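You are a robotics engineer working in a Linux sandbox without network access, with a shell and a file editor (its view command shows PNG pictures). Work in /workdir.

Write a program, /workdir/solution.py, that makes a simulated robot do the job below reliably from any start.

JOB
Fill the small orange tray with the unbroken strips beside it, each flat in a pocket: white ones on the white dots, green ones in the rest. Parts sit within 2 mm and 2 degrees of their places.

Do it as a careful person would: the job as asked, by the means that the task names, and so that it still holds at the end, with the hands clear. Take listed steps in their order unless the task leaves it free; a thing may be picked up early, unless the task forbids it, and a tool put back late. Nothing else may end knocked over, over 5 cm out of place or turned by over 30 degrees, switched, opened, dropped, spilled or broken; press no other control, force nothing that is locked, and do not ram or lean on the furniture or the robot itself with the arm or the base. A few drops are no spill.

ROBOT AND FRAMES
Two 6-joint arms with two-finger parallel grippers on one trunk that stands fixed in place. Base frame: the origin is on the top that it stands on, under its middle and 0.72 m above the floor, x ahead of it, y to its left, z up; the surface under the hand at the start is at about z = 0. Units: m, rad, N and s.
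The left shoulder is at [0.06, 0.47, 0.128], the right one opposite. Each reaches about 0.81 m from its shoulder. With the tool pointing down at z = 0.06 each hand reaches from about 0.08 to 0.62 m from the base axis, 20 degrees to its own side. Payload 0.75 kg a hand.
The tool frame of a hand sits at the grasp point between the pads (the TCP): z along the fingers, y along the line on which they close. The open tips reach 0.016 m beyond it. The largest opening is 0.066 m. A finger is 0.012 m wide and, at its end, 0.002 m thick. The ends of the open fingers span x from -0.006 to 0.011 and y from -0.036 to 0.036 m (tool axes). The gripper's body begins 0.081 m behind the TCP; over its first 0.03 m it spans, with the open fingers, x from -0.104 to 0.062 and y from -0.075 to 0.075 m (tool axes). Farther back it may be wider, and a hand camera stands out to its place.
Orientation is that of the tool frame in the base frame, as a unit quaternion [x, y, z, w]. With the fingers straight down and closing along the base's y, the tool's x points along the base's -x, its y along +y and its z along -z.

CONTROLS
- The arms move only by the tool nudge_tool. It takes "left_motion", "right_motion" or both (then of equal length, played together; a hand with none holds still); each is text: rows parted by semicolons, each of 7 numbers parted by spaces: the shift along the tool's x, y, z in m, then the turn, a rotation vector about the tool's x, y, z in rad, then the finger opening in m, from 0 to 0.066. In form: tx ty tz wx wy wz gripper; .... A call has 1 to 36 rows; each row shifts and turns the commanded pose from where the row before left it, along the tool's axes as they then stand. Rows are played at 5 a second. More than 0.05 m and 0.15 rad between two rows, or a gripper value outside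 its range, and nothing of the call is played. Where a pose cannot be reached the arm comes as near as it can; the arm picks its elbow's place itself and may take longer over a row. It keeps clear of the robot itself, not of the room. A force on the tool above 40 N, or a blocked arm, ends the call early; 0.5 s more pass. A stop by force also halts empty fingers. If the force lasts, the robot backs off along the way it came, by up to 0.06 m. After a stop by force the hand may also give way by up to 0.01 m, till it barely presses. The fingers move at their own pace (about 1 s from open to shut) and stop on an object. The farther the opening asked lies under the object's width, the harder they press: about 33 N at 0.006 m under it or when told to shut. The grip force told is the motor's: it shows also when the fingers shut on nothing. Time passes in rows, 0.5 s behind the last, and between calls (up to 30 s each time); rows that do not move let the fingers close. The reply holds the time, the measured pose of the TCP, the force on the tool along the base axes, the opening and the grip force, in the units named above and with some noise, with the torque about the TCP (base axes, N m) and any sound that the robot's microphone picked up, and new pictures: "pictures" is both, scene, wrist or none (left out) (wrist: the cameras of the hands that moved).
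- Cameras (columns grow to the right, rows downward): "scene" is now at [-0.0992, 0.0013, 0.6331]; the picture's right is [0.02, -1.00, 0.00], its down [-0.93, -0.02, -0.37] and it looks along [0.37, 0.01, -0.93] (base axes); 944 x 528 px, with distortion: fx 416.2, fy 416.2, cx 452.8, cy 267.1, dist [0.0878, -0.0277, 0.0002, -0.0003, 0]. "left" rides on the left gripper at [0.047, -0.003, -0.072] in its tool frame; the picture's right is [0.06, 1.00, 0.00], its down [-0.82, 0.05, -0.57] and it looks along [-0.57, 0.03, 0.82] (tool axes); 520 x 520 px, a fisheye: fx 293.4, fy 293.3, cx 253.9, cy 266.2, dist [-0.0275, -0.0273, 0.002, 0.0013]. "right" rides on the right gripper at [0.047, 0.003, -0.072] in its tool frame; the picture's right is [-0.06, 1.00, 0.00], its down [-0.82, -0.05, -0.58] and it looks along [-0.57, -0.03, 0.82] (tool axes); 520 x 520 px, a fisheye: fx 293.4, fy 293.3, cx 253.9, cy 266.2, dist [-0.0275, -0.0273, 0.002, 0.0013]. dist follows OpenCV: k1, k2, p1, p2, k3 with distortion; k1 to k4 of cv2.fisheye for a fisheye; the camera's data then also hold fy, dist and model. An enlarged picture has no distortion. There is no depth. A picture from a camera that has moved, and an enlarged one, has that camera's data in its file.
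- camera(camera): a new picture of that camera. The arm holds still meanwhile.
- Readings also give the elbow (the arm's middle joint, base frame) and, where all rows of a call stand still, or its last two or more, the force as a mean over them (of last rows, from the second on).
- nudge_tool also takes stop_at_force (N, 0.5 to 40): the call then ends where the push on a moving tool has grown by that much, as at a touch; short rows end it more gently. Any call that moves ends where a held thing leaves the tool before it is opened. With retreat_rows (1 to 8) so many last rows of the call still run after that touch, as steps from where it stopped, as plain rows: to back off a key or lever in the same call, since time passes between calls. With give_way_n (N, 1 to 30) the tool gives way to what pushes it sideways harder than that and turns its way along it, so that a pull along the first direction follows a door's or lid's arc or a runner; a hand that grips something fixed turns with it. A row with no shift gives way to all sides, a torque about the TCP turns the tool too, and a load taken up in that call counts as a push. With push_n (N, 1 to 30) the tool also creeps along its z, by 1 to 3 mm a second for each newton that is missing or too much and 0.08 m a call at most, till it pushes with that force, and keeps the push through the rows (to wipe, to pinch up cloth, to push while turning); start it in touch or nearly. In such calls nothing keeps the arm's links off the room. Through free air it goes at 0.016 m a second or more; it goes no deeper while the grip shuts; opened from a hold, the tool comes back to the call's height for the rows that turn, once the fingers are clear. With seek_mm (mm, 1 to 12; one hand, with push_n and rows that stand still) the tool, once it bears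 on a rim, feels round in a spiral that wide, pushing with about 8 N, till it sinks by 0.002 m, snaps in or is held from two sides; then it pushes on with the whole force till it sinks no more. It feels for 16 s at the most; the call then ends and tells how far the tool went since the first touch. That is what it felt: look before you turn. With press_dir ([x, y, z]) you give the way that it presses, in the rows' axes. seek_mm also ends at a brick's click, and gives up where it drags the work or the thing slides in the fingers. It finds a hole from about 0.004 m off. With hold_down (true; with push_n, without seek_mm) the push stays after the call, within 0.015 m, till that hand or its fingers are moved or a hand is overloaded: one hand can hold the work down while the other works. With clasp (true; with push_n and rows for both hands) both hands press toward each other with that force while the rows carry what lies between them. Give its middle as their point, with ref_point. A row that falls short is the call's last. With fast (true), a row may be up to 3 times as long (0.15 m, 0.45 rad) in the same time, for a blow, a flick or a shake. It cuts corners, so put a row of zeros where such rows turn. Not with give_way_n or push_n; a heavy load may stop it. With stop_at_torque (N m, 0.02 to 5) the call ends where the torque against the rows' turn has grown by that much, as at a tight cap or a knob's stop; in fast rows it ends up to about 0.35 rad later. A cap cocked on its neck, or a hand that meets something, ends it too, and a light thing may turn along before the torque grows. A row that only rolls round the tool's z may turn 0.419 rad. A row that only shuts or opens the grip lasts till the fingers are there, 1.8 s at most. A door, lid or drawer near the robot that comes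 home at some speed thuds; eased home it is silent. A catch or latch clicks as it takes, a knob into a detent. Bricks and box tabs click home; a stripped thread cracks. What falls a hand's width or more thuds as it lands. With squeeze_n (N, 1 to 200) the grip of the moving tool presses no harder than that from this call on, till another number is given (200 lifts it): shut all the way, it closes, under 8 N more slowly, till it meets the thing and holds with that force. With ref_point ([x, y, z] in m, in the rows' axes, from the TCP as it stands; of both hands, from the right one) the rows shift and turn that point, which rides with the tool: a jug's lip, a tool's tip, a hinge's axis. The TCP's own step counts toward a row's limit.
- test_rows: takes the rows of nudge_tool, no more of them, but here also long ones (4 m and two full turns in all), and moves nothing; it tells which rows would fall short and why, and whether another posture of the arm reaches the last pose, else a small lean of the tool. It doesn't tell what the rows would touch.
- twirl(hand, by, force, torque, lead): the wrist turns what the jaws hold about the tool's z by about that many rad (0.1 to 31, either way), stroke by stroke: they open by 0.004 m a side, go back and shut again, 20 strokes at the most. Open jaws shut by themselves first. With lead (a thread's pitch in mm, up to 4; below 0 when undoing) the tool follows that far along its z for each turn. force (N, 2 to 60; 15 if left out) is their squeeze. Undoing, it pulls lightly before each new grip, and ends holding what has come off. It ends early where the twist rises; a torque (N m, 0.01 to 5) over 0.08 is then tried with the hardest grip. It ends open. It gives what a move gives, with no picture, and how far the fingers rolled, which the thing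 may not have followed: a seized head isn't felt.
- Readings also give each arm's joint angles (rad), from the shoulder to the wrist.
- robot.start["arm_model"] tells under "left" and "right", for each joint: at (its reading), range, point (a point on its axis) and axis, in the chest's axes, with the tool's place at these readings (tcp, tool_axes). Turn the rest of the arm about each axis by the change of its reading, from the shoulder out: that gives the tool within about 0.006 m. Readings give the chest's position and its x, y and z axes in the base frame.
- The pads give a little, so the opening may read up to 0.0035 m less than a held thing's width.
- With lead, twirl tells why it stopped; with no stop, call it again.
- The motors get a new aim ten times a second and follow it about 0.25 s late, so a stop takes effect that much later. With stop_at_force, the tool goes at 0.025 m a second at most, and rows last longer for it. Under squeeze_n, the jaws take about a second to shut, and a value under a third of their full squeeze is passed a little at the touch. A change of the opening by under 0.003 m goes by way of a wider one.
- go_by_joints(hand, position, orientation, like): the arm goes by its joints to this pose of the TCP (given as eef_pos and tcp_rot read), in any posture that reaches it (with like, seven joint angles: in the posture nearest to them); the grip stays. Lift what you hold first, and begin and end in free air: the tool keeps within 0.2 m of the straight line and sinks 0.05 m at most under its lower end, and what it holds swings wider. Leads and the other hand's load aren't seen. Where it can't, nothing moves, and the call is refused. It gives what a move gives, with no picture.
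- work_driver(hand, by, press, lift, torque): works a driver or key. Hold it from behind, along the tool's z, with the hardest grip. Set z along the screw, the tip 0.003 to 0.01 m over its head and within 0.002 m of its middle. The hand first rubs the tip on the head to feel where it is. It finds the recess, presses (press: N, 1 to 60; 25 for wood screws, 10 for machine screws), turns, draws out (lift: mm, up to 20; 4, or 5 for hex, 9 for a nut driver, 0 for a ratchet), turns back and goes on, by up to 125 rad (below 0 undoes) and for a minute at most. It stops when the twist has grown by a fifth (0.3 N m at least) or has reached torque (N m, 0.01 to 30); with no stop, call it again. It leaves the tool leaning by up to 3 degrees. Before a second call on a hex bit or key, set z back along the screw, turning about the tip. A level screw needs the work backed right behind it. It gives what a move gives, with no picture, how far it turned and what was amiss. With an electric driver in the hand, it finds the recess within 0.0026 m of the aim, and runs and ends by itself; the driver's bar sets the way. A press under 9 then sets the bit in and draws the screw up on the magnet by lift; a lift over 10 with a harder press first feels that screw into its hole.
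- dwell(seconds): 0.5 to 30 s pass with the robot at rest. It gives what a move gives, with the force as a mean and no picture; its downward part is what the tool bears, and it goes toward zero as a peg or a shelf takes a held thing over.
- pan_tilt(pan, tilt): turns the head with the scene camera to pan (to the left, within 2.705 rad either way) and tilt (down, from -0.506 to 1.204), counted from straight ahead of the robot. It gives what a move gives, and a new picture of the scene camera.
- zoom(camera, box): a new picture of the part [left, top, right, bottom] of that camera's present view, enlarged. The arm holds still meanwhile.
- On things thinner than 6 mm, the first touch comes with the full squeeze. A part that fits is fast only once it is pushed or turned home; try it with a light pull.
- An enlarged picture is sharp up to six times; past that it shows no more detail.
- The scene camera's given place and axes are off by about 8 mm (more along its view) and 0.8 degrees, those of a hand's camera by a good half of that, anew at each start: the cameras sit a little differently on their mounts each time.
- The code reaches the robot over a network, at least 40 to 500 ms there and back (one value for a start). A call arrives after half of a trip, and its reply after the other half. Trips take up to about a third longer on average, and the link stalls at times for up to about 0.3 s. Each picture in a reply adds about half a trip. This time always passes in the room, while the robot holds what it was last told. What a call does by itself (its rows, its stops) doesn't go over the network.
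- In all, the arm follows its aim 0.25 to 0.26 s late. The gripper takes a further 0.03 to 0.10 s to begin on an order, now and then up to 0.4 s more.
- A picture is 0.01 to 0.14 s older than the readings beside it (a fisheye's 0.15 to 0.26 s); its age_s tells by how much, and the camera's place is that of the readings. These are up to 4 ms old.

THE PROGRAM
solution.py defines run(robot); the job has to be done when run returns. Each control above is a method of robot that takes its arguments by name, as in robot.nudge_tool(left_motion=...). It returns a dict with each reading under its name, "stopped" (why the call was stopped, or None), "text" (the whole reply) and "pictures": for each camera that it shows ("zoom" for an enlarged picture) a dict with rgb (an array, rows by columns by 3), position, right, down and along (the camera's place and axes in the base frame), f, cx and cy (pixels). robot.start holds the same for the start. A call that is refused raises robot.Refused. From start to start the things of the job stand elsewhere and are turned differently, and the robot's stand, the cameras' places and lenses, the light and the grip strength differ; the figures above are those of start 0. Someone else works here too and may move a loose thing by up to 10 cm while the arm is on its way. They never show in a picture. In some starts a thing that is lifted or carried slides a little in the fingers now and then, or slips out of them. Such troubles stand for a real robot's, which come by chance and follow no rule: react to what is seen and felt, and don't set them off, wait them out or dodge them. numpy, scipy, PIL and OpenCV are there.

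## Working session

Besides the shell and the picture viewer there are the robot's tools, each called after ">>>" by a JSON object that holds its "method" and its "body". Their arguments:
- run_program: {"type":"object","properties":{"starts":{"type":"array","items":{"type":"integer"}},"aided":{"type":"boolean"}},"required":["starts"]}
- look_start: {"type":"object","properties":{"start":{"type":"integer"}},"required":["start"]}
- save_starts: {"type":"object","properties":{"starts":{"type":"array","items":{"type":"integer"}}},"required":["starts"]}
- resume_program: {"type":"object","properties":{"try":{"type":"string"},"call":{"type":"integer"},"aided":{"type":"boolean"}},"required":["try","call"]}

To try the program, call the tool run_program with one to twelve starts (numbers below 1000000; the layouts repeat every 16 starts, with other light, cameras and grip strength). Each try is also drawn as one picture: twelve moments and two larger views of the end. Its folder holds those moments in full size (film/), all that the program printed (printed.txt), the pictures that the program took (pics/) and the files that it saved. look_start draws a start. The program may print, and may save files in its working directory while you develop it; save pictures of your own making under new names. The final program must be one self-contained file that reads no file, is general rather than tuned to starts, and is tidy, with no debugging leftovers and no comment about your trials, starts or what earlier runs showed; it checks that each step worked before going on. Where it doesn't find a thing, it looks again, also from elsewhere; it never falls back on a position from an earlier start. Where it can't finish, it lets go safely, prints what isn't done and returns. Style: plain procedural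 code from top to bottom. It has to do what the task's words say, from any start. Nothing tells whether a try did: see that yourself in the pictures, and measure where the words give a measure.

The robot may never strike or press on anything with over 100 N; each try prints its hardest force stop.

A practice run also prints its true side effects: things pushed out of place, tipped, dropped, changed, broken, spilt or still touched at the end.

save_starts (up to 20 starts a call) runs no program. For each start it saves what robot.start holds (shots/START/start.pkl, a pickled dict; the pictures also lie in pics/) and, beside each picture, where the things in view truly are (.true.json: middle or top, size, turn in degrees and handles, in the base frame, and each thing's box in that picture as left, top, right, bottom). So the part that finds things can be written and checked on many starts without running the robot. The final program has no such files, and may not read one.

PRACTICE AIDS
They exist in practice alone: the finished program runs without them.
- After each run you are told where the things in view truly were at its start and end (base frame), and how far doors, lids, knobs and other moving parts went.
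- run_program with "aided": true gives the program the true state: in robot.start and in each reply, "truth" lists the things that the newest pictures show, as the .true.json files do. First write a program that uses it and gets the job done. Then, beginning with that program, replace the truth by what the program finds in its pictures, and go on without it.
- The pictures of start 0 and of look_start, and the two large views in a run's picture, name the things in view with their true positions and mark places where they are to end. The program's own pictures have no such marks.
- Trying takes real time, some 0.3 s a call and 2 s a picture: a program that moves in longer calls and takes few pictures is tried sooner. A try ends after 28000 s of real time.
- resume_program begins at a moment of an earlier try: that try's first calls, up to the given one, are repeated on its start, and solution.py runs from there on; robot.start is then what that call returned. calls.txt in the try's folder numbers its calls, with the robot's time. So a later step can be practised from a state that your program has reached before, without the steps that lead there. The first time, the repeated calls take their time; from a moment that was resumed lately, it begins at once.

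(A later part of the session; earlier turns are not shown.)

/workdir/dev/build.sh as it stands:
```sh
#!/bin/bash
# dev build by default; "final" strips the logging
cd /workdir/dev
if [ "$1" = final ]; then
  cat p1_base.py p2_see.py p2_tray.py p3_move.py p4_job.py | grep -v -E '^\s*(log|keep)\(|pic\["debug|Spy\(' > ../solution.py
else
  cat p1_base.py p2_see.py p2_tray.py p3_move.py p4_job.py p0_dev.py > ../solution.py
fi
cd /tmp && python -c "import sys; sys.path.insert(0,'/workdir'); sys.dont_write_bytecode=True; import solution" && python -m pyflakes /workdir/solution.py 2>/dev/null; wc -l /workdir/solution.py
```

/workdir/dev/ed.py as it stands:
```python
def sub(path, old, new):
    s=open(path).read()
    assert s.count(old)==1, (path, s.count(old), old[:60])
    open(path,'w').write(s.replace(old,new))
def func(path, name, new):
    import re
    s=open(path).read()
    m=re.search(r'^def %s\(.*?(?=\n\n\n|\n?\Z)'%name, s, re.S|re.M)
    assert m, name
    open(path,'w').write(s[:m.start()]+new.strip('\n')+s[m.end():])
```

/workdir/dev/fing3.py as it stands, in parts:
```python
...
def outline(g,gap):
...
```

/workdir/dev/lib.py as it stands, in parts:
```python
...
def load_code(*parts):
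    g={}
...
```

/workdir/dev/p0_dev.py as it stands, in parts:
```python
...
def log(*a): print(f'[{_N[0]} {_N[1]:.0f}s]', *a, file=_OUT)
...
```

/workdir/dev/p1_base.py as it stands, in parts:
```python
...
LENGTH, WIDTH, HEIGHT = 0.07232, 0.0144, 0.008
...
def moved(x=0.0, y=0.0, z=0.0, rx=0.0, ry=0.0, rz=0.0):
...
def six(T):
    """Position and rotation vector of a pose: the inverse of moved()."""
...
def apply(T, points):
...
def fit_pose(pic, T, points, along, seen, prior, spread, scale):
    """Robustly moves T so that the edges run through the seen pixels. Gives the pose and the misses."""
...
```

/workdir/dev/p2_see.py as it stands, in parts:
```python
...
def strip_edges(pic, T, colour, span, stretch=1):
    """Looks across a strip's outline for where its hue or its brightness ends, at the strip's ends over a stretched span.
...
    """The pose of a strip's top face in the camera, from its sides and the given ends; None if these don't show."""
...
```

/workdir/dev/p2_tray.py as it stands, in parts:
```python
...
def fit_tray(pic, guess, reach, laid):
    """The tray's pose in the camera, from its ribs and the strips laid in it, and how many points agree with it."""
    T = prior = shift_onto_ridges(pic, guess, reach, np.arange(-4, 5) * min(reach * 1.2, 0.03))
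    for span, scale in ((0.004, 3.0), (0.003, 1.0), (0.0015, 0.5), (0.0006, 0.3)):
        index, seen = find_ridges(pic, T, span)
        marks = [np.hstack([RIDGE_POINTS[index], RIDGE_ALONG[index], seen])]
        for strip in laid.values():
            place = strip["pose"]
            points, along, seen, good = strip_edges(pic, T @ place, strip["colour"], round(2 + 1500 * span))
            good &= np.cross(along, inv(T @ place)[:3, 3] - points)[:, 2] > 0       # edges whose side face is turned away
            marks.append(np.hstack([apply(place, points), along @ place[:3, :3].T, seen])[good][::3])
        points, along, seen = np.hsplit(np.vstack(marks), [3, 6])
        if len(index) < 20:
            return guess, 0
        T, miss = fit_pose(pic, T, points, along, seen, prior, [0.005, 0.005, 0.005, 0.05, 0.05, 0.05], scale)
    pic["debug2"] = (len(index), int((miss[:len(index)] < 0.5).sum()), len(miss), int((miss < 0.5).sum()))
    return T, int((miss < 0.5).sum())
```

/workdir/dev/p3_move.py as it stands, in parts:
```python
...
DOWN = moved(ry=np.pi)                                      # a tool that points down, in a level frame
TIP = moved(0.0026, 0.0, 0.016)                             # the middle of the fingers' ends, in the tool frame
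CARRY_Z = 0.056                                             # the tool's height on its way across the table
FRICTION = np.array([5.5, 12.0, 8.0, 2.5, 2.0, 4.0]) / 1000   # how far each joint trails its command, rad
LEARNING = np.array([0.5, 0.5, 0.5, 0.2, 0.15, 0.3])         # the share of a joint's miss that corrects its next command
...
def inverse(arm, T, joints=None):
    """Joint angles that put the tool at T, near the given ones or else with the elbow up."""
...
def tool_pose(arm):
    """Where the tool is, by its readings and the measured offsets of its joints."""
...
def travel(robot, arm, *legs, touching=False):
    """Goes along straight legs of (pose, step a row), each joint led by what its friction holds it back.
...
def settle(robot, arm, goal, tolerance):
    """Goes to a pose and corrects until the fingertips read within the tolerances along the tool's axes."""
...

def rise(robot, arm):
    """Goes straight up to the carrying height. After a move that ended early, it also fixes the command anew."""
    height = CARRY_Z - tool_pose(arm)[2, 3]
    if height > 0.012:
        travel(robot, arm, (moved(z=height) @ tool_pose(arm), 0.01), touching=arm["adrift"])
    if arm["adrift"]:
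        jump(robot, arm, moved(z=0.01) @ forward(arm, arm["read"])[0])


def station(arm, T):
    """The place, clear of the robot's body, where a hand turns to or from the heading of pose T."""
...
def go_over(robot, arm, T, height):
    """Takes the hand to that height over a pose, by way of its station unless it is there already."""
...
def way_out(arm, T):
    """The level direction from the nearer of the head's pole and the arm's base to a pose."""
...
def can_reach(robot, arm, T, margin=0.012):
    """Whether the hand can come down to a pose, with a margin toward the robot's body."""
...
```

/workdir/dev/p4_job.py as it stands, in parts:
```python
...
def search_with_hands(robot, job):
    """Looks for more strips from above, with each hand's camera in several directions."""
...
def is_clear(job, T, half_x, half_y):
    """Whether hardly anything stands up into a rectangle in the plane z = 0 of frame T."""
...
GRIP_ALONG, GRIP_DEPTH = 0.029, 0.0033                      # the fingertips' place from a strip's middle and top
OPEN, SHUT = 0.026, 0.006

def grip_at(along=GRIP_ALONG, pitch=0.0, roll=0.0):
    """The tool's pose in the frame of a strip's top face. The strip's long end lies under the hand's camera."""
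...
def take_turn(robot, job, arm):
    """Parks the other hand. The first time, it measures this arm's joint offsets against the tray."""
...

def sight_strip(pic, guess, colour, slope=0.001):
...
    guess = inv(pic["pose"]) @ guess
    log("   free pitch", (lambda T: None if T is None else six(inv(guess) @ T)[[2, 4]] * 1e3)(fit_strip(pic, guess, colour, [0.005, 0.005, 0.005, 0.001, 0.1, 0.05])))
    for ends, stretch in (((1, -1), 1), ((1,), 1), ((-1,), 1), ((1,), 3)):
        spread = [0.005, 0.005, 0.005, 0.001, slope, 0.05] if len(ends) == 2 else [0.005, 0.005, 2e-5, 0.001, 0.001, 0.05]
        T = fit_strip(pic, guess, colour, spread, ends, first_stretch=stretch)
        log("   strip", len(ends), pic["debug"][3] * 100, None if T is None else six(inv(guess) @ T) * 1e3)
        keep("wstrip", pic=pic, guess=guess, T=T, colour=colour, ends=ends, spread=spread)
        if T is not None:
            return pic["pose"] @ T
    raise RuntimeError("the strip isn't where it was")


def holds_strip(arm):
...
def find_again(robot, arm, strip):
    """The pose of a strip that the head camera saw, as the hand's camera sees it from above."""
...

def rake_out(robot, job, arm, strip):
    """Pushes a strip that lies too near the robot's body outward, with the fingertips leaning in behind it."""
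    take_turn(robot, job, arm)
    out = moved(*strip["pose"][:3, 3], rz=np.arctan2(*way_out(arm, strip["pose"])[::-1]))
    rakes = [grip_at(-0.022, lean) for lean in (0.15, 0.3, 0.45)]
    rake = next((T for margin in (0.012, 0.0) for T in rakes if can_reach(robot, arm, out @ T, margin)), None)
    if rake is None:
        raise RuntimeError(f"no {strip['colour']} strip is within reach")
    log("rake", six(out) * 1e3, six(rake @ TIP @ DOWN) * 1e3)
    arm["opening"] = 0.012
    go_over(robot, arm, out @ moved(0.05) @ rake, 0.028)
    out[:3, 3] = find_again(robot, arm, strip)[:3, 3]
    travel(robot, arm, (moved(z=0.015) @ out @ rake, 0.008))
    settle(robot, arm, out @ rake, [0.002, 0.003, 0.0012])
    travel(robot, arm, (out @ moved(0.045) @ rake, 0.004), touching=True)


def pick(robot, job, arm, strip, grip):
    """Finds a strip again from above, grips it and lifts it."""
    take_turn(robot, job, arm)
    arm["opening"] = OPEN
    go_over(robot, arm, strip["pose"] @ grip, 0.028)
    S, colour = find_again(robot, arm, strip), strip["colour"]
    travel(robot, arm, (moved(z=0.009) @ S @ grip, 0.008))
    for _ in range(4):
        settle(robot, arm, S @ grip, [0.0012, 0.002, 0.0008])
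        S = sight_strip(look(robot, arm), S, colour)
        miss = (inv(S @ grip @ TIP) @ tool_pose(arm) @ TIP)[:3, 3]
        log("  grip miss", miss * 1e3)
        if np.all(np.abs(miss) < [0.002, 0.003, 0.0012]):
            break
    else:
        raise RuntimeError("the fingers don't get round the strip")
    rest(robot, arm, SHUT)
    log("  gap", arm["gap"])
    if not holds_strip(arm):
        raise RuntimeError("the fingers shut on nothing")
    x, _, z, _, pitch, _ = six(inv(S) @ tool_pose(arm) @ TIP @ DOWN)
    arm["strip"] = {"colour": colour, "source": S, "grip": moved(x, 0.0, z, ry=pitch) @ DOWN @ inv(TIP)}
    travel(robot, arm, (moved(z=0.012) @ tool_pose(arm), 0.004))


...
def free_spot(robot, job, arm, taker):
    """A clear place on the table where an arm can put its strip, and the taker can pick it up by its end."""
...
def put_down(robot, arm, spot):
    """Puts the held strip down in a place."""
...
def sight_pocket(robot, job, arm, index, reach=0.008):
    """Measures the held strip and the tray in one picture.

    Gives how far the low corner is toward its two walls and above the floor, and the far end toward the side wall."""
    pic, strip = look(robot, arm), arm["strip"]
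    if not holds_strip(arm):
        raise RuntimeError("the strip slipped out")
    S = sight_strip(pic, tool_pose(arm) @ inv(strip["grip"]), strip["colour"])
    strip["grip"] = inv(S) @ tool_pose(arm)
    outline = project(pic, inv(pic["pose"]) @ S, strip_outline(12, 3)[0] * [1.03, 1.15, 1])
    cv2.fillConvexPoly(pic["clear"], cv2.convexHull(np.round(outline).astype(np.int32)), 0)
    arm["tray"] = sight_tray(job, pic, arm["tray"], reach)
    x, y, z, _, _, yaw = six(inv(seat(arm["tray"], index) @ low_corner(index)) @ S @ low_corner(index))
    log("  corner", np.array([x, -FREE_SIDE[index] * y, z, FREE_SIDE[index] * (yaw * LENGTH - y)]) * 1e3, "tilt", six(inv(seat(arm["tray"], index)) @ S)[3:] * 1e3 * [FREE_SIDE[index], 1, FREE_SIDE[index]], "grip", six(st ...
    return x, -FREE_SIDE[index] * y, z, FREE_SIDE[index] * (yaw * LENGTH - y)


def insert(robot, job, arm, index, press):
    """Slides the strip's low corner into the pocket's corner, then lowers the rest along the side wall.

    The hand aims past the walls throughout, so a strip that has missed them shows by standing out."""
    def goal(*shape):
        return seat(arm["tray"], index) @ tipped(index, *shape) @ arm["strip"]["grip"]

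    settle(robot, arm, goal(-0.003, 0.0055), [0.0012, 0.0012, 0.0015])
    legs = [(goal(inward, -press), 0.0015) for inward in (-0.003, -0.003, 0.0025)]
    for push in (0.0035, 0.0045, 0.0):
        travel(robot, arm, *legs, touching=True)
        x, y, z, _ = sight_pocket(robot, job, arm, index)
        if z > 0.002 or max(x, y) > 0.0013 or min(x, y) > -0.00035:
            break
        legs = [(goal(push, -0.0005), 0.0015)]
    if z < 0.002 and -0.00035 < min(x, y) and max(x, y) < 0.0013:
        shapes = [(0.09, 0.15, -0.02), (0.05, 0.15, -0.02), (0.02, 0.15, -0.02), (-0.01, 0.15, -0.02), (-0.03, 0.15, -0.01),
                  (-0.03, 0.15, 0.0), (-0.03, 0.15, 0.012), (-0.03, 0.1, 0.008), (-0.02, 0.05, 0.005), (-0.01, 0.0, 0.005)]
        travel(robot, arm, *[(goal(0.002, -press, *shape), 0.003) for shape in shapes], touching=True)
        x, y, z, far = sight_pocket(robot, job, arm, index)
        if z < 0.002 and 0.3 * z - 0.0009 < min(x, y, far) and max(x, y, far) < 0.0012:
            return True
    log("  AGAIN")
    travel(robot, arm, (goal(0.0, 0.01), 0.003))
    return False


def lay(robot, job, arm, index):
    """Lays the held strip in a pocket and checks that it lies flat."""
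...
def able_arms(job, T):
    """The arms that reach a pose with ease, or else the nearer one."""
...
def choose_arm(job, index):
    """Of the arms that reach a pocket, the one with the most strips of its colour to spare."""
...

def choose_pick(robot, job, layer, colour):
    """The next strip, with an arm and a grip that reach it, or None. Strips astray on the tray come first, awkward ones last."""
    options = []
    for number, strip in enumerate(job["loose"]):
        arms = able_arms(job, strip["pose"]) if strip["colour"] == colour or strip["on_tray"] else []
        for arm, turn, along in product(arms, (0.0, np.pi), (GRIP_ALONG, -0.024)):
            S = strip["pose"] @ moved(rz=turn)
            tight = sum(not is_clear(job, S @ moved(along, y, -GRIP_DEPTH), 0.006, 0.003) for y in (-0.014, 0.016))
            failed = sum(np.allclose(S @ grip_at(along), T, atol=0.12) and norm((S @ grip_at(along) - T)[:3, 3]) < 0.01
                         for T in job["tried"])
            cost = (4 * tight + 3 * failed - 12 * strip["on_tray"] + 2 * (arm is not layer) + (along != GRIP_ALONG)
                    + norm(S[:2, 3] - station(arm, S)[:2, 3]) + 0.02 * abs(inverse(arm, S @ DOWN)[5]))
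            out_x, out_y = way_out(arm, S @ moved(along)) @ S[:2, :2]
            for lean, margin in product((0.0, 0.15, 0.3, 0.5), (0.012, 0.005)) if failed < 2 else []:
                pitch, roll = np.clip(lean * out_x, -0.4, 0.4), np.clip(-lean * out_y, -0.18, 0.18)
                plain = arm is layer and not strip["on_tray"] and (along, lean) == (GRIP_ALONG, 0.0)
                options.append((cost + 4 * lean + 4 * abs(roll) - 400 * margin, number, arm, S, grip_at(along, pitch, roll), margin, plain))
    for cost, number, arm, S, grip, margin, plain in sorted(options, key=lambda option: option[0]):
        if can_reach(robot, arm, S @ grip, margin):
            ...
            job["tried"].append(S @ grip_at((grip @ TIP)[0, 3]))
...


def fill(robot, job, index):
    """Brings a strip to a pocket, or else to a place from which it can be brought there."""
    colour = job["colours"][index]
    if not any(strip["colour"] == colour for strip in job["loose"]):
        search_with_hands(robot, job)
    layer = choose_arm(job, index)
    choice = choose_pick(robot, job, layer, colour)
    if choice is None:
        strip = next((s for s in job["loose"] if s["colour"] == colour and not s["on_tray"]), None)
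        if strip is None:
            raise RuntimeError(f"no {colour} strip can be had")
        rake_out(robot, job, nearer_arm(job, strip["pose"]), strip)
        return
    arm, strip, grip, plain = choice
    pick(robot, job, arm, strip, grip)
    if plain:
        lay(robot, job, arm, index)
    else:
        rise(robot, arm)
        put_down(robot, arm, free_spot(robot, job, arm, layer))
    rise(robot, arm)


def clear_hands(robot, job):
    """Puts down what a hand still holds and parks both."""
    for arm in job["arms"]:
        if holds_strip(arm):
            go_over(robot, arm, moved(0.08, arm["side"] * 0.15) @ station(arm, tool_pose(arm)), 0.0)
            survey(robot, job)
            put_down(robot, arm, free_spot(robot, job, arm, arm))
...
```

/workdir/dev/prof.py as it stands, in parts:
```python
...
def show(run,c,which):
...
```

View /workdir/dev/v1.png

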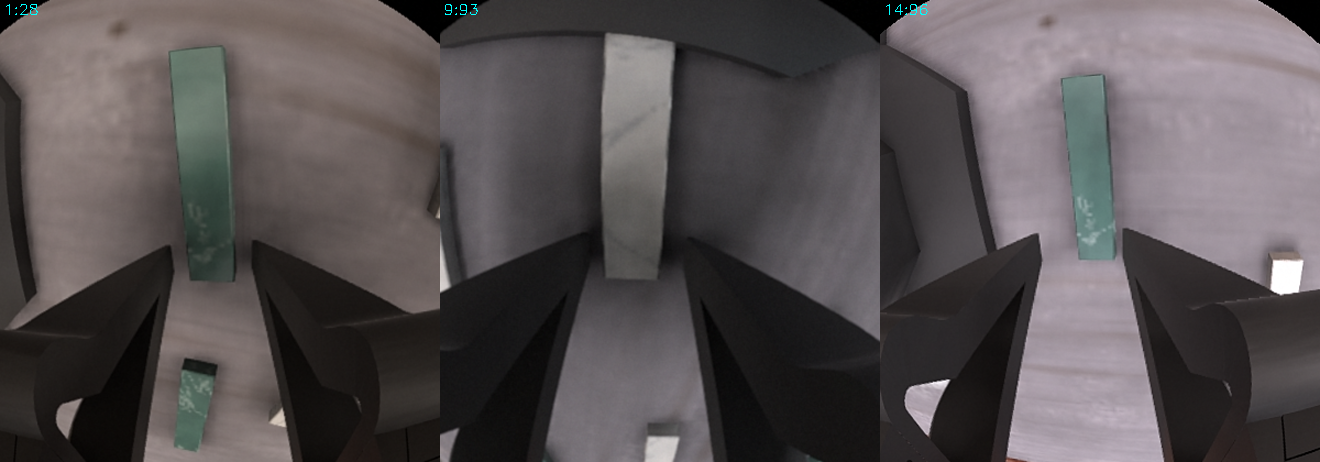

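```bash
cd /workdir/dev; python - <<'E'
from lib import *
globals().update(load_code('p1_base','p2_see','p2_tray'))
cases=pickle.load(open('/tmp/fits.pkl','rb')); D={}
for c in cases:
    if c['kind']=='laid': continue
    sp=[0.005,0.005,0.005,0.001,0.001,0.05]
    A=fit_strip(c['pic'],c['guess'],c['colour'],sp); B=fit_strip(c['pic'],c['guess'],c['colour'],sp,(1,))
    if A is None or B is None: continue
    D.setdefault((c['kind'] if c['kind']=='held' else ('low' if norm(A[:3,3])<0.1 else 'hover'),c['colour']),[]).append((inv(A)@B)[2,3]*1e3)
for k,v in sorted(D.items()): print(k,len(v),np.round([np.mean(v),np.std(v),np.min(v),np.max(v)],1))
E
python - <<'E'
import re,glob,numpy as np
Z=[]
for f in glob.glob('/workdir/runs/01[68]_start*/out.txt'):
    L=open(f).read().split('\n'); pk=None
    for i,l in enumerate(L):
        if ' pick ' in l: pk=[float(x) for x in re.findall(r'\[([-\d. ]+)\]',l)[0].split()]
        if '  near ' in l and i+2<len(L) and 'strip 2' in L[i+2] and 'None' not in L[i+2]:
            v=[float(x) for x in re.findall(r'\[([-\d. ]+)\]',L[i+2])[1].split()]
            Z.append((np.hypot(pk[0]-60,abs(pk[1])-470),v[2]))
Z=np.array(Z)
for a,b in ((0,180),(180,250),(250,320),(320,600)):
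    m=(Z[:,0]>=a)&(Z[:,0]<b); print(a,b,m.sum(),np.round([Z[m,1].mean(),Z[m,1].std(),Z[m,1].min(),Z[m,1].max()],1))
E
```

```text
('held', 'green') 135 [ 0.4  0.4 -0.7  1.4]
('held', 'white') 98 [ 0.2  0.5 -1.2  1.4]
('hover', 'green') 42 [ 0.4  0.6 -1.5  1.3]
('hover', 'white') 46 [ 0.1  0.7 -2.4  1.3]
('low', 'green') 40 [ 0.3  0.4 -0.8  1.1]
('low', 'white') 48 [-0.   0.4 -0.9  1. ]Traceback (most recent call last):
  File "<stdin>", line 9, in <module>
TypeError: 'NoneType' object is not subscriptable
```

```bash
cd /workdir/dev && python - <<'E'
from ed import *
func('p2_see.py','fit_strip','''
def facing(T, points, along):
    """How far the camera stands outside each edge of a strip. From outside, the side face shows and widens the outline."""
    return -np.cross(along, inv(T)[:3, 3] - points)[:, 2]


def fit_strip(pic, guess, colour, spread, ends=(1, -1), first_span=8, first_stretch=1):
    """The pose of a strip's top face in the camera, from its sides and the given ends; None if these don't show."""
    T = guess
    for span, stretch in ((first_span, first_stretch), (first_span / 2, 1), (2.5, 1)):
        points, along, seen, good = strip_edges(pic, T, colour, span, stretch)
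        sides = np.unique(along[(along[:, 0] != 0) & (facing(T, points, along) < 0.004), 0])
        parts = [along[:, 0] == side for side in sides] + [along[:, 1] == end for end in ends]
        good &= np.any(parts, axis=0)
        T, miss = fit_pose(pic, T, points[good], along[good], seen[good], guess, spread, span * stretch / 5)
    good[good] = miss < 0.8
    pic["debug"] = (seen, good, T, np.array([good[part].mean() for part in parts]))
    return T if min(good[part].mean() for part in parts) >= 0.25 else None
''')
sub('p2_tray.py','good &= np.cross(along, inv(T @ place)[:3, 3] - points)[:, 2] > 0       # edges whose side face is turned away','good &= facing(T @ place, points, along) < 0')
sub('p4_job.py','''def sight_strip(pic, guess, colour, slope=0.001):
    """A strip's pose as a hand's camera sees it. If an end doesn't show, its height stays as guessed."""''','''def sight_strip(pic, guess, colour, slope=0.001, height=0.005):
    """A strip's pose as a hand's camera sees it, given how unsure its slope is and, should an end not show, its height."""''')
sub('p4_job.py','''[0.005, 0.005, 0.005, 0.001, slope, 0.05] if len(ends) == 2 else [0.005, 0.005, 2e-5, 0.001, 0.001, 0.05]''','''[0.005, 0.005, 0.005 if len(ends) == 2 else height, 0.001, slope, 0.05]''')
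sub('p4_job.py','''inv(strip["grip"]), strip["colour"])''','''inv(strip["grip"]), strip["colour"], height=2e-5)''')
# carrying height
sub('p3_move.py','''CARRY_Z = 0.056                                             # the tool's height on its way across the table
''','''CLEARANCE = 0.035                                           # under what is carried across the table
''')
sub('p3_move.py','''def rise(robot, arm):''','''def carrying_height(arm):
    """The height of the upright tool at which the fingers and their strip pass over the table's things."""
    ends = np.array([[LENGTH / 2, 0, -HEIGHT], [-LENGTH / 2, 0, -HEIGHT]])
    return CLEARANCE + (apply(inv(arm["strip"]["grip"]), ends)[:, 2].max() if arm["strip"] else TIP[2, 3] + 0.005)


def rise(robot, arm):''')
s=open('p3_move.py').read().replace('CARRY_Z','carrying_height(arm)'); open('p3_move.py','w').write(s)
sub('p3_move.py','''        legs = [(station(arm, now), 0.035), (station(arm, goal), 0.035), (moved(z=max(carrying_height(arm) - goal[2, 3], 0)) @ goal, 0.03)]
''','''        above = moved(z=max(carrying_height(arm) - goal[2, 3], 0)) @ goal
        legs = [(station(arm, now), 0.035), (station(arm, goal), 0.035), (above, 0.03)]
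''')
sub('p4_job.py','''OPEN, SHUT = 0.026, 0.006''','''RAKE_ALONG = -0.024                                         # where they come down to push a strip sideways
OPEN, SHUT = 0.026, 0.006''')
func('p4_job.py','rake_out','''
def outward(arm, T):
    """A level frame at a pose, whose x points away from the robot's body."""
    return moved(*T[:3, 3], rz=np.arctan2(*way_out(arm, T)[::-1]))


def rake_out(robot, job, arm, strip, rake):
    """Pushes a strip that lies too near the robot's body outward, with the fingertips leaning in behind it."""
    take_turn(robot, job, arm)
    arm["opening"] = 0.012
    go_over(robot, arm, outward(arm, strip["pose"]) @ moved(0.05) @ rake, 0.028)
    out = outward(arm, find_again(robot, arm, strip))
    travel(robot, arm, (moved(z=0.015) @ out @ rake, 0.008))
    settle(robot, arm, out @ rake, [0.002, 0.003, 0.0012])
    travel(robot, arm, (out @ moved(0.045) @ rake, 0.004), touching=True)
''')
func('p4_job.py','choose_pick','''
def ways_to_take(job, arm, layer, strip):
    """What an arm can do with a strip, each way with its cost: lay it, shift it to a better place, or rake it out."""
    T, ways = strip["pose"], []
    starts = [(S, along, "shift", cost) for S in (T, T @ moved(rz=np.pi)) for along, cost in ((GRIP_ALONG, 0), (-0.024, 1))]
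    if abs(way_out(arm, T) @ T[:2, 1]) > 0.6 and not strip["on_tray"]:
        starts.append((outward(arm, T), RAKE_ALONG, "rake", 2))
    for S, along, action, cost in starts:
        upright = S @ grip_at(along)
        tight = sum(not is_clear(job, S @ moved(along, y, -GRIP_DEPTH), 0.006, 0.003) for y in (-0.014, 0.016))
        tried = sum(np.allclose(upright, P, atol=0.12) and norm((upright - P)[:3, 3]) < 0.01 for P in job["tried"])
        cost += (4 * tight + 3 * tried - 12 * strip["on_tray"] + 2 * (arm is not layer)
                 + norm(T[:2, 3] - station(arm, T)[:2, 3]) + 0.02 * abs(inverse(arm, upright)[5]))
        out_x, out_y = way_out(arm, upright) @ S[:2, :2]
        leans = [(0.4, 0.012), (0.4, 0.0)] if action == "rake" else product((0.0, 0.15, 0.3, 0.5), (0.012, 0.005))
        for lean, margin in leans:
            grip = grip_at(along, np.clip(lean * out_x, -0.4, 0.4), np.clip(-lean * out_y, -0.08, 0.08))
            direct = arm is layer and not strip["on_tray"] and (along, lean) == (GRIP_ALONG, 0.0)
            ways.append({"cost": cost + 4 * lean - 400 * margin, "action": "lay" if direct else action, "arm": arm,
                         "strip": strip, "frame": S, "grip": grip, "margin": margin, "upright": upright})
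    return ways
''')
func('p4_job.py','fill','''
def fill(robot, job, index):
    """Brings a strip to a pocket, or else nearer to it. Strips astray on the tray are taken first, awkward ones last."""
    colour = job["colours"][index]
    if not any(strip["colour"] == colour for strip in job["loose"]):
        search_with_hands(robot, job)
    layer = choose_arm(job, index)
    ways = [way for strip in job["loose"] if strip["colour"] == colour or strip["on_tray"]
            for arm in able_arms(job, strip["pose"]) for way in ways_to_take(job, arm, layer, strip)]
    for way in sorted(ways, key=lambda way: way["cost"]):
        arm, strip = way["arm"], way["strip"]
        if can_reach(robot, arm, way["frame"] @ way["grip"], way["margin"]):
            break
    else:
        raise RuntimeError(f"no {colour} strip is within reach")
    log("pick", arm["hand"], strip["colour"], six(way["frame"])[[0, 1, 2, 5]] * 1e3, "cost", round(way["cost"] + 4.8, 2), way["action"], six(way["grip"] @ TIP @ DOWN) * 1e3, way["margin"])
    job["tried"].append(way["upright"])
    job["loose"] = [other for other in job["loose"] if other is not strip]
    take_turn(robot, job, arm)
    if way["action"] == "rake":
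        rake_out(robot, arm, strip, way["grip"])
    else:
        pick(robot, arm, dict(strip, pose=way["frame"]), way["grip"])
        if way["action"] == "lay":
            lay(robot, job, arm, index)
        else:
            put_down(robot, arm, free_spot(robot, job, arm, layer))
    rise(robot, arm)
''')
sub('p4_job.py','''def rake_out(robot, job, arm, strip, rake):
    """Pushes a strip that lies too near the robot's body outward, with the fingertips leaning in behind it."""
    take_turn(robot, job, arm)
''','''def rake_out(robot, arm, strip, rake):
    """Pushes a strip that lies too near the robot's body outward, with the fingertips leaning in behind it."""
''')
sub('p4_job.py','''def pick(robot, job, arm, strip, grip):
    """Finds a strip again from above, grips it and lifts it."""
    take_turn(robot, job, arm)
''','''def pick(robot, arm, strip, grip):
    """Finds a strip again from above, grips it and lifts it."""
''')
sub('p4_job.py','''    travel(robot, arm, (moved(z=0.012) @ tool_pose(arm), 0.004))
''','''    travel(robot, arm, (moved(z=0.012) @ tool_pose(arm), 0.004), (moved(z=CLEARANCE) @ tool_pose(arm), 0.01))
    if not holds_strip(arm):
        raise RuntimeError("the strip slipped out")
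''')
sub('p4_job.py','''        if z > 0.002 or max(x, y) > 0.0013 or min(x, y) > -0.00035:''','''        if z > 0.002 or max(x, y) > 0.0013 or min(x, y) > -0.0005:''')
sub('p4_job.py','''-0.00035 < min(x, y) and''','''-0.0005 < min(x, y) and''')
E
./build.sh
```

```text
1095 /workdir/solution.py
```

>>> {"method": "run_program", "body": {"starts": [18,20,22,23,25,27,29,31,30,17], "aided": true}}

```text
start 18: the program ran to its end; ended at 981 s after 421 calls; force stops 0; side effects: none; picture: runs/019_start18/film.png
truly, at the start (base frame, m): marble strip middle [0.135, 0.213, 0.004], turned -105.0 degrees; marble strip middle [0.189, 0.182, 0.004], turned -109.0 degrees; marble strip middle [0.259, -0.134, 0.004], turned 12.0 degrees; marble strip middle [0.233, -0.202, 0.004], turned -10.0 degrees; marble strip middle [0.123, -0.249, 0.004], turned 29.0 degrees; marble strip middle [0.22, -0.281, 0.004], turned 1.0 degrees; marble strip middle [0.036, -0.148, 0.004], turned 17.0 degrees; marble strip middle [0.057, 0.168, 0.004], turned -83.0 degrees; marble strip middle [0.081, 0.343, 0.004], turned -97.0 degrees; marble strip middle [0.013, 0.164, 0.004], turned -79.0 degrees; marble strip middle [0.237, 0.306, 0.004], turned -101.0 degrees; marble strip middle [0.132, -0.181, 0.004], turned 1.0 degrees; marble strip middle [0.007, -0.269, 0.004], turned -8.0 degrees; marble strip middle [0.028, -0.214, 0.004], turned 9.0 degrees; marble strip middle [0.296, 0.176, 0.004], turned -84.0 degrees; laid stone strip middle [0.424, 0.442, 0.008], turned 48.0 degrees
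truly, at the end (base frame, m): marble strip middle [0.127, 0.015, 0.01], turned 46.0 degrees; marble strip middle [0.198, 0.017, 0.01], turned -134.0 degrees; marble strip middle [0.174, 0.017, 0.01], turned 45.0 degrees; marble strip middle [0.151, 0.016, 0.01], turned 46.0 degrees; marble strip middle [0.163, -0.037, 0.01], turned -44.0 degrees; marble strip middle [0.116, -0.037, 0.01], turned -45.0 degrees; marble strip middle [0.187, -0.037, 0.01], turned -44.0 degrees; marble strip middle [0.162, 0.069, 0.01], turned 135.0 degrees; marble strip middle [0.186, 0.069, 0.01], turned -45.0 degrees; marble strip middle [0.115, 0.068, 0.01], turned 135.0 degrees; marble strip middle [0.21, 0.069, 0.01], turned 135.0 degrees; marble strip middle [0.139, -0.037, 0.01], turned -44.0 degrees; marble strip middle [0.21, -0.037, 0.01], turned 136.0 degrees; marble strip middle [0.138, 0.069, 0.01], turned -45.0 degrees; marble strip middle [0.222, 0.017, 0.01], turned 46.0 degrees; laid stone strip middle [0.424, 0.442, 0.008], turned 48.0 degrees
All pockets are filled.

start 20: the program ran to its end; ended at 943 s after 444 calls; force stops 0; side effects: none; picture: runs/019_start20/film.png
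truly, at the start (base frame, m): marble strip middle [0.127, 0.206, 0.004], turned -74.0 degrees; marble strip middle [0.274, 0.186, 0.004], turned -120.0 degrees; marble strip middle [0.237, -0.143, 0.004], turned 10.0 degrees; marble strip middle [0.24, -0.208, 0.004], turned -4.0 degrees; marble strip middle [0.174, -0.302, 0.004], turned 11.0 degrees; marble strip middle [0.233, -0.249, 0.004], turned -1.0 degrees; marble strip middle [0.008, -0.14, 0.004], turned -2.0 degrees; marble strip middle [0.06, 0.175, 0.004], turned -108.0 degrees; marble strip middle [0.065, 0.339, 0.004], turned -114.0 degrees; marble strip middle [0.009, 0.153, 0.004], turned -81.0 degrees; marble strip middle [0.25, 0.327, 0.004], turned -101.0 degrees; marble strip middle [0.13, -0.22, 0.004], turned 11.0 degrees; marble strip middle [0.078, -0.287, 0.004], turned 2.0 degrees; marble strip middle [0.041, -0.245, 0.004], turned -18.0 degrees; marble strip middle [0.224, 0.234, 0.004], turned -90.0 degrees; small pattern tray middle [0.165, 0.005, 0.004], turned -89.0 degrees
truly, at the end (base frame, m): marble strip middle [0.223, 0.024, 0.01], turned 46.0 degrees; marble strip middle [0.2, 0.024, 0.01], turned -134.0 degrees; marble strip middle [0.176, 0.023, 0.01], turned 45.0 degrees; marble strip middle [0.152, 0.022, 0.01], turned -134.0 degrees; marble strip middle [0.165, -0.03, 0.01], turned -44.0 degrees; marble strip middle [0.118, -0.031, 0.01], turned -44.0 degrees; marble strip middle [0.139, 0.075, 0.01], turned -44.0 degrees; marble strip middle [0.211, 0.076, 0.01], turned 135.0 degrees; marble strip middle [0.187, 0.076, 0.01], turned -45.0 degrees; marble strip middle [0.116, 0.074, 0.01], turned 136.0 degrees; marble strip middle [0.163, 0.075, 0.01], turned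 136.0 degrees; marble strip middle [0.141, -0.031, 0.01], turned -44.0 degrees; marble strip middle [0.212, -0.03, 0.01], turned -44.0 degrees; marble strip middle [0.189, -0.03, 0.01], turned 136.0 degrees; marble strip middle [0.128, 0.022, 0.01], turned 46.0 degrees; laid stone strip middle [0.424, 0.442, 0.008], turned 48.0 degrees
All pockets are filled.

start 22: the program ran to its end; ended at 957 s after 428 calls; force stops 0; side effects: none; picture: runs/019_start22/film.png
truly, at the start (base frame, m): marble strip middle [0.13, 0.2, 0.004], turned -102.0 degrees; marble strip middle [0.173, 0.191, 0.004], turned -89.0 degrees; marble strip middle [0.337, -0.098, 0.004], turned -28.0 degrees; marble strip middle [0.23, -0.177, 0.004], turned 21.0 degrees; marble strip middle [0.125, -0.28, 0.004], turned 21.0 degrees; marble strip middle [0.222, -0.247, 0.004], turned -7.0 degrees; marble strip middle [0.0, -0.131, 0.004], turned 10.0 degrees; marble strip middle [0.071, 0.163, 0.004], turned -86.0 degrees; marble strip middle [-0.03, 0.167, 0.004], turned -90.0 degrees; marble strip middle [0.019, 0.117, 0.004], turned -88.0 degrees; marble strip middle [0.264, 0.274, 0.004], turned -70.0 degrees; marble strip middle [0.116, -0.184, 0.004], turned 1.0 degrees; marble strip middle [0.011, -0.271, 0.004], turned -23.0 degrees; marble strip middle [-0.001, -0.201, 0.004], turned 19.0 degrees; marble strip middle [0.19, 0.296, 0.004], turned -61.0 degrees; laid stone strip middle [0.424, 0.442, 0.008], turned 48.0 degrees
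truly, at the end (base frame, m): marble strip middle [0.127, 0.018, 0.01], turned 47.0 degrees; marble strip middle [0.185, 0.073, 0.01], turned 136.0 degrees; marble strip middle [0.164, -0.033, 0.01], turned -43.0 degrees; marble strip middle [0.151, 0.02, 0.01], turned 47.0 degrees; marble strip middle [0.117, -0.034, 0.01], turned -43.0 degrees; marble strip middle [0.174, 0.021, 0.01], turned 47.0 degrees; marble strip middle [0.188, -0.033, 0.01], turned 137.0 degrees; marble strip middle [0.208, 0.074, 0.01], turned 136.0 degrees; marble strip middle [0.137, 0.072, 0.01], turned -43.0 degrees; marble strip middle [0.113, 0.072, 0.01], turned 137.0 degrees; marble strip middle [0.222, 0.022, 0.01], turned 46.0 degrees; marble strip middle [0.198, 0.022, 0.01], turned 47.0 degrees; marble strip middle [0.212, -0.032, 0.01], turned 137.0 degrees; marble strip middle [0.141, -0.034, 0.01], turned -43.0 degrees; marble strip middle [0.161, 0.073, 0.01], turned -43.0 degrees; laid stone strip middle [0.424, 0.442, 0.008], turned 48.0 degrees
All pockets are filled.

start 23: the program ran to its end; ended at 876 s after 396 calls; force stops 0; side effects: none; picture: runs/019_start23/film.png
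truly, at the start (base frame, m): marble strip middle [0.136, 0.174, 0.004], turned -74.0 degrees; marble strip middle [0.256, 0.19, 0.004], turned -108.0 degrees; marble strip middle [0.245, -0.134, 0.004], turned 4.0 degrees; marble strip middle [0.33, -0.074, 0.004], turned 14.0 degrees; marble strip middle [0.13, -0.298, 0.004], turned -2.0 degrees; marble strip middle [0.36, -0.144, 0.004], turned -25.0 degrees; marble strip middle [-0.001, -0.168, 0.004], turned -1.0 degrees; marble strip middle [-0.022, 0.151, 0.004], turned -85.0 degrees; marble strip middle [0.058, 0.225, 0.004], turned -72.0 degrees; marble strip middle [0.014, 0.187, 0.004], turned -84.0 degrees; marble strip middle [0.12, 0.332, 0.004], turned -51.0 degrees; marble strip middle [0.22, -0.192, 0.004], turned 1.0 degrees; marble strip middle [0.002, -0.244, 0.004], turned 10.0 degrees; marble strip middle [0.107, -0.225, 0.004], turned 11.0 degrees; marble strip middle [0.212, 0.327, 0.004], turned -88.0 degrees; laid stone strip middle [0.435, 0.232, 0.008], turned 48.0 degrees
truly, at the end (base frame, m): marble strip middle [0.125, 0.017, 0.01], turned 46.0 degrees; marble strip middle [0.183, 0.07, 0.01], turned 135.0 degrees; marble strip middle [0.172, 0.018, 0.01], turned 46.0 degrees; marble strip middle [0.137, -0.035, 0.01], turned -44.0 degrees; marble strip middle [0.113, -0.036, 0.01], turned -44.0 degrees; marble strip middle [0.161, -0.036, 0.01], turned 136.0 degrees; marble strip middle [0.184, -0.035, 0.01], turned 136.0 degrees; marble strip middle [0.112, 0.07, 0.01], turned -44.0 degrees; marble strip middle [0.135, 0.07, 0.01], turned 136.0 degrees; marble strip middle [0.159, 0.07, 0.01], turned 136.0 degrees; marble strip middle [0.207, 0.071, 0.01], turned 135.0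 degrees; marble strip middle [0.148, 0.018, 0.01], turned 46.0 degrees; marble strip middle [0.208, -0.035, 0.01], turned 136.0 degrees; marble strip middle [0.196, 0.019, 0.01], turned 46.0 degrees; marble strip middle [0.219, 0.019, 0.01], turned 46.0 degrees; laid stone strip middle [0.424, 0.442, 0.008], turned 48.0 degrees
All pockets are filled.

start 25: the program ran to its end; ended at 767 s after 396 calls; force stops 0; side effects: none; picture: runs/019_start25/film.png
truly, at the start (base frame, m): marble strip middle [0.019, 0.1, 0.004], turned -80.0 degrees; marble strip middle [0.109, 0.194, 0.004], turned -82.0 degrees; marble strip middle [0.233, -0.151, 0.004], turned -28.0 degrees; marble strip middle [0.35, -0.081, 0.004], turned -13.0 degrees; marble strip middle [0.144, -0.269, 0.004], turned 4.0 degrees; marble strip middle [0.239, -0.215, 0.004], turned 13.0 degrees; marble strip middle [0.008, -0.117, 0.004], turned -7.0 degrees; marble strip middle [0.179, 0.185, 0.004], turned -121.0 degrees; marble strip middle [0.073, 0.344, 0.004], turned -82.0 degrees; marble strip middle [0.038, 0.191, 0.004], turned -79.0 degrees; marble strip middle [0.239, 0.316, 0.004], turned -60.0 degrees; marble strip middle [0.128, -0.195, 0.004], turned -18.0 degrees; marble strip middle [0.014, -0.275, 0.004], turned 16.0 degrees; marble strip middle [0.035, -0.202, 0.004], turned -17.0 degrees; marble strip middle [0.165, 0.269, 0.004], turned -58.0 degrees; small pattern tray middle [0.165, 0.005, 0.004], turned -89.0 degrees
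truly, at the end (base frame, m): marble strip middle [0.115, 0.069, 0.01], turned -43.0 degrees; marble strip middle [0.186, 0.07, 0.01], turned 136.0 degrees; marble strip middle [0.118, -0.037, 0.01], turned 137.0 degrees; marble strip middle [0.199, 0.018, 0.01], turned 46.0 degrees; marble strip middle [0.165, -0.036, 0.01], turned -43.0 degrees; marble strip middle [0.176, 0.018, 0.01], turned 47.0 degrees; marble strip middle [0.189, -0.036, 0.01], turned 137.0 degrees; marble strip middle [0.128, 0.015, 0.01], turned 47.0 degrees; marble strip middle [0.139, 0.068, 0.01], turned 136.0 degrees; marble strip middle [0.162, 0.069, 0.01], turned 136.0 degrees; marble strip middle [0.21, 0.071, 0.01], turned 136.0 degrees; marble strip middle [0.152, 0.016, 0.01], turned -133.0 degrees; marble strip middle [0.213, -0.035, 0.01], turned -44.0 degrees; marble strip middle [0.142, -0.036, 0.01], turned 137.0 degrees; marble strip middle [0.223, 0.019, 0.01], turned 47.0 degrees; laid stone strip middle [0.424, 0.442, 0.008], turned 48.0 degrees
All pockets are filled.

start 27: the program ran to its end; ended at 976 s after 418 calls; force stops 0; side effects: none; picture: runs/019_start27/film.png
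truly, at the start (base frame, m): marble strip middle [0.122, 0.179, 0.004], turned -84.0 degrees; marble strip middle [0.233, 0.17, 0.004], turned -79.0 degrees; marble strip middle [0.269, -0.164, 0.004], turned 1.0 degrees; marble strip middle [0.225, -0.21, 0.004], turned -11.0 degrees; marble strip middle [0.17, -0.303, 0.004], turned 9.0 degrees; marble strip middle [0.205, -0.26, 0.004], turned -8.0 degrees; marble strip middle [0.029, -0.148, 0.004], turned 9.0 degrees; marble strip middle [0.159, 0.21, 0.004], turned -93.0 degrees; marble strip middle [0.054, 0.296, 0.004], turned -95.0 degrees; marble strip middle [0.004, 0.194, 0.004], turned -118.0 degrees; marble strip middle [0.262, 0.275, 0.004], turned -95.0 degrees; marble strip middle [0.12, -0.21, 0.004], turned 10.0 degrees; marble strip middle [0.035, -0.274, 0.004], turned -15.0 degrees; marble strip middle [0.013, -0.2, 0.004], turned 8.0 degrees; marble strip middle [0.216, 0.274, 0.004], turned -84.0 degrees; small pattern tray middle [0.165, 0.005, 0.004], turned -89.0 degrees
truly, at the end (base frame, m): marble strip middle [0.219, 0.015, 0.01], turned 46.0 degrees; marble strip middle [0.195, 0.014, 0.01], turned -134.0 degrees; marble strip middle [0.113, -0.04, 0.01], turned 136.0 degrees; marble strip middle [0.148, 0.014, 0.01], turned 46.0 degrees; marble strip middle [0.161, -0.039, 0.01], turned -44.0 degrees; marble strip middle [0.172, 0.014, 0.01], turned 46.0 degrees; marble strip middle [0.185, -0.039, 0.01], turned -44.0 degrees; marble strip middle [0.124, 0.013, 0.01], turned 46.0 degrees; marble strip middle [0.183, 0.066, 0.01], turned 136.0 degrees; marble strip middle [0.112, 0.065, 0.01], turned 136.0 degrees; marble strip middle [0.207, 0.067, 0.01], turned 136.0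 degrees; marble strip middle [0.137, -0.04, 0.01], turned -44.0 degrees; marble strip middle [0.208, -0.039, 0.01], turned 136.0 degrees; marble strip middle [0.135, 0.066, 0.01], turned -45.0 degrees; marble strip middle [0.159, 0.066, 0.01], turned -44.0 degrees; laid stone strip middle [0.424, 0.442, 0.008], turned 48.0 degrees
All pockets are filled.

start 29: the program ran to its end; ended at 838 s after 413 calls; force stops 0; side effects: none; picture: runs/019_start29/film.png
truly, at the start (base frame, m): marble strip middle [0.244, 0.209, 0.004], turned -69.0 degrees; marble strip middle [0.178, 0.176, 0.004], turned -82.0 degrees; marble strip middle [0.3, -0.144, 0.004], turned -30.0 degrees; marble strip middle [0.208, -0.145, 0.004], turned 11.0 degrees; marble strip middle [0.098, -0.292, 0.004], turned 10.0 degrees; marble strip middle [0.215, -0.263, 0.004], turned 24.0 degrees; marble strip middle [0.0, -0.142, 0.004], turned -1.0 degrees; marble strip middle [0.082, 0.166, 0.004], turned -105.0 degrees; marble strip middle [0.089, 0.329, 0.004], turned -88.0 degrees; marble strip middle [0.028, 0.094, 0.004], turned -90.0 degrees; marble strip middle [0.018, 0.233, 0.004], turned -97.0 degrees; marble strip middle [0.124, -0.201, 0.004], turned 13.0 degrees; marble strip middle [0.052, -0.243, 0.004], turned -4.0 degrees; marble strip middle [-0.004, -0.192, 0.004], turned -9.0 degrees; marble strip middle [0.209, 0.336, 0.004], turned -99.0 degrees; small pattern tray middle [0.165, 0.005, 0.004], turned -89.0 degrees
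truly, at the end (base frame, m): marble strip middle [0.127, 0.017, 0.01], turned 47.0 degrees; marble strip middle [0.183, 0.073, 0.01], turned 137.0 degrees; marble strip middle [0.117, -0.036, 0.01], turned 137.0 degrees; marble strip middle [0.15, 0.019, 0.01], turned -133.0 degrees; marble strip middle [0.164, -0.034, 0.01], turned -43.0 degrees; marble strip middle [0.174, 0.02, 0.01], turned 47.0 degrees; marble strip middle [0.136, 0.071, 0.01], turned -43.0 degrees; marble strip middle [0.222, 0.021, 0.01], turned 47.0 degrees; marble strip middle [0.197, 0.02, 0.01], turned 47.0 degrees; marble strip middle [0.112, 0.07, 0.01], turned 137.0 degrees; marble strip middle [0.159, 0.072, 0.01], turned 137.0 degrees; marble strip middle [0.14, -0.035, 0.01], turned -43.0 degrees; marble strip middle [0.211, -0.032, 0.01], turned 137.0 degrees; marble strip middle [0.188, -0.033, 0.01], turned 137.0 degrees; marble strip middle [0.208, 0.073, 0.01], turned 137.0 degrees; laid stone strip middle [0.424, 0.442, 0.008], turned 48.0 degrees
All pockets are filled.

start 31: the program ran to its end; ended at 2518 s after 8084 calls; force stops 0; side effects: none; picture: runs/019_start31/film.png
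truly, at the start (base frame, m): marble strip middle [0.119, 0.208, 0.004], turned -67.0 degrees; marble strip middle [0.216, 0.229, 0.004], turned -97.0 degrees; marble strip middle [0.251, -0.133, 0.004], turned -1.0 degrees; marble strip middle [0.234, -0.216, 0.004], turned -4.0 degrees; marble strip middle [0.176, -0.301, 0.004], turned -18.0 degrees; marble strip middle [0.231, -0.253, 0.004], turned -7.0 degrees; marble strip middle [0.037, -0.144, 0.004], turned -18.0 degrees; marble strip middle [-0.024, 0.146, 0.004], turned -101.0 degrees; marble strip middle [0.06, 0.212, 0.004], turned -68.0 degrees; marble strip middle [0.014, 0.19, 0.004], turned -94.0 degrees; marble strip middle [0.111, 0.33, 0.004], turned -98.0 degrees; marble strip middle [0.14, -0.214, 0.004], turned 19.0 degrees; marble strip middle [0.031, -0.254, 0.004], turned 15.0 degrees; marble strip middle [-0.001, -0.189, 0.004], turned 3.0 degrees; marble strip middle [0.163, 0.295, 0.004], turned -63.0 degrees; small pattern tray middle [0.165, 0.005, 0.004], turned -89.0 degrees
truly, at the end (base frame, m): marble strip middle [0.127, 0.019, 0.01], turned 47.0 degrees; marble strip middle [0.198, 0.021, 0.01], turned 46.0 degrees; marble strip middle [0.117, -0.034, 0.01], turned -43.0 degrees; marble strip middle [0.151, 0.02, 0.01], turned 47.0 degrees; marble strip middle [0.164, -0.033, 0.01], turned -43.0 degrees; marble strip middle [0.175, 0.021, 0.01], turned 47.0 degrees; marble strip middle [0.188, -0.032, 0.01], turned -44.0 degrees; marble strip middle [-0.024, 0.146, 0.004], turned -101.0 degrees; marble strip middle [0.06, 0.212, 0.004], turned -68.0 degrees; marble strip middle [0.015, 0.19, 0.004], turned -93.0 degrees; marble strip middle [0.111, 0.33, 0.004], turned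 -98.0 degrees; marble strip middle [0.141, -0.033, 0.01], turned -44.0 degrees; marble strip middle [0.212, -0.032, 0.01], turned -44.0 degrees; marble strip middle [-0.001, -0.189, 0.004], turned 3.0 degrees; marble strip middle [0.222, 0.022, 0.01], turned 46.0 degrees; laid stone strip middle [0.424, 0.442, 0.008], turned 48.0 degrees
Looking again: the strip isn't where it was
Looking again: there is no clear place for the strip
Looking again: there is no clear place for the strip
Looking again: there is no clear place for the strip
Looking again: there is no clear place for the strip
Looking again: there is no clear place for the strip
Looking again: there is no clear place for the strip
Not done: 5 pockets are still empty.

start 30: the program ran to its end; ended at 1188 s after 634 calls; force stops 0; side effects: none; picture: runs/019_start30/film.png
truly, at the start (base frame, m): marble strip middle [0.121, 0.182, 0.004], turned -77.0 degrees; marble strip middle [0.277, 0.203, 0.004], turned -101.0 degrees; marble strip middle [0.331, -0.022, 0.004], turned -3.0 degrees; marble strip middle [0.342, -0.127, 0.004], turned -36.0 degrees; marble strip middle [0.219, -0.22, 0.004], turned -3.0 degrees; marble strip middle [0.16, -0.295, 0.004], turned -23.0 degrees; marble strip middle [0.007, -0.139, 0.004], turned -10.0 degrees; marble strip middle [-0.021, 0.123, 0.004], turned -87.0 degrees; marble strip middle [-0.029, 0.277, 0.004], turned -85.0 degrees; marble strip middle [0.008, 0.211, 0.004], turned -91.0 degrees; marble strip middle [0.217, 0.201, 0.004], turned -104.0 degrees; marble strip middle [0.129, -0.238, 0.004], turned 5.0 degrees; marble strip middle [0.059, -0.32, 0.004], turned -1.0 degrees; marble strip middle [0.015, -0.2,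 0.004], turned 17.0 degrees; marble strip middle [0.262, 0.329, 0.004], turned -90.0 degrees; laid stone strip middle [0.435, 0.232, 0.008], turned 48.0 degrees
truly, at the end (base frame, m): marble strip middle [0.221, 0.018, 0.01], turned 46.0 degrees; marble strip middle [0.197, 0.019, 0.01], turned 46.0 degrees; marble strip middle [0.163, -0.035, 0.01], turned -44.0 degrees; marble strip middle [0.139, -0.036, 0.01], turned -44.0 degrees; marble strip middle [0.173, 0.018, 0.01], turned 46.0 degrees; marble strip middle [0.115, -0.036, 0.01], turned -44.0 degrees; marble strip middle [0.137, 0.07, 0.01], turned -44.0 degrees; marble strip middle [0.209, 0.071, 0.01], turned 136.0 degrees; marble strip middle [0.184, 0.071, 0.01], turned 136.0 degrees; marble strip middle [0.21, -0.035, 0.01], turned -44.0 degrees; marble strip middle [0.126, 0.017, 0.01], turned 46.0 degrees; marble strip middle [0.15, 0.018, 0.01], turned 46.0 degrees; marble strip middle [0.113, 0.069, 0.01], turned -44.0 degrees; marble strip middle [0.186, -0.035, 0.01], turned -44.0 degrees; marble strip middle [0.161, 0.07, 0.01], turned -45.0 degrees; laid stone strip middle [0.424, 0.442, 0.008], turned 48.0 degrees
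Looking again: a move ended early
Looking again: something holds the hand back
All pockets are filled.

start 17: the program ran to its end; ended at 1181 s after 6612 calls; force stops 0; side effects: none; picture: runs/019_start17/film.png
truly, at the start (base frame, m): marble strip middle [0.134, 0.182, 0.004], turned -92.0 degrees; marble strip middle [0.222, 0.185, 0.004], turned -75.0 degrees; marble strip middle [0.352, -0.02, 0.004], turned 25.0 degrees; marble strip middle [0.229, -0.145, 0.004], turned -18.0 degrees; marble strip middle [0.155, -0.29, 0.004], turned 0.0 degrees; marble strip middle [0.245, -0.202, 0.004], turned 5.0 degrees; marble strip middle [0.019, -0.132, 0.004], turned 2.0 degrees; marble strip middle [-0.036, 0.142, 0.004], turned -92.0 degrees; marble strip middle [0.066, 0.24, 0.004], turned -82.0 degrees; marble strip middle [0.017, 0.231, 0.004], turned -76.0 degrees; marble strip middle [0.105, 0.341, 0.004], turned -101.0 degrees; marble strip middle [0.112, -0.239, 0.004], turned -11.0 degrees; marble strip middle [0.039, -0.297, 0.004], turned 11.0 degrees; marble strip middle [-0.001, -0.217, 0.004], turned -2.0 degrees; marble strip middle [0.262, 0.27, 0.004], turned -89.0 degrees; small pattern tray middle [0.165, 0.005, 0.004], turned -89.0 degrees
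truly, at the end (base frame, m): marble strip middle [0.13, 0.007, 0.01], turned 46.0 degrees; marble strip middle [0.222, 0.185, 0.004], turned -75.0 degrees; marble strip middle [0.167, -0.044, 0.01], turned -44.0 degrees; marble strip middle [0.153, 0.008, 0.01], turned 46.0 degrees; marble strip middle [0.119, -0.046, 0.01], turned -44.0 degrees; marble strip middle [0.177, 0.008, 0.01], turned 47.0 degrees; marble strip middle [0.143, -0.045, 0.01], turned 136.0 degrees; marble strip middle [-0.036, 0.142, 0.004], turned -92.0 degrees; marble strip middle [0.066, 0.24, 0.004], turned -82.0 degrees; marble strip middle [0.017, 0.231, 0.004], turned -76.0 degrees; marble strip middle [0.105, 0.341, 0.004], turned -100.0 degrees; marble strip middle [0.201, 0.009, 0.01], turned -134.0 degrees; marble strip middle [0.214, -0.044, 0.01], turned -44.0 degrees; marble strip middle [0.19, -0.045, 0.01], turned 136.0 degrees; marble strip middle [0.225, 0.01, 0.01], turned 46.0 degrees; laid stone strip middle [0.424, 0.442, 0.008], turned 48.0 degrees
Looking again: the strip isn't where it was
Looking again: there is no clear place for the strip
Looking again: there is no clear place for the strip
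Looking again: there is no clear place for the strip
Looking again: there is no clear place for the strip
Looking again: there is no clear place for the strip
Looking again: there is no clear place for the strip
Not done: 5 pockets are still empty.
```

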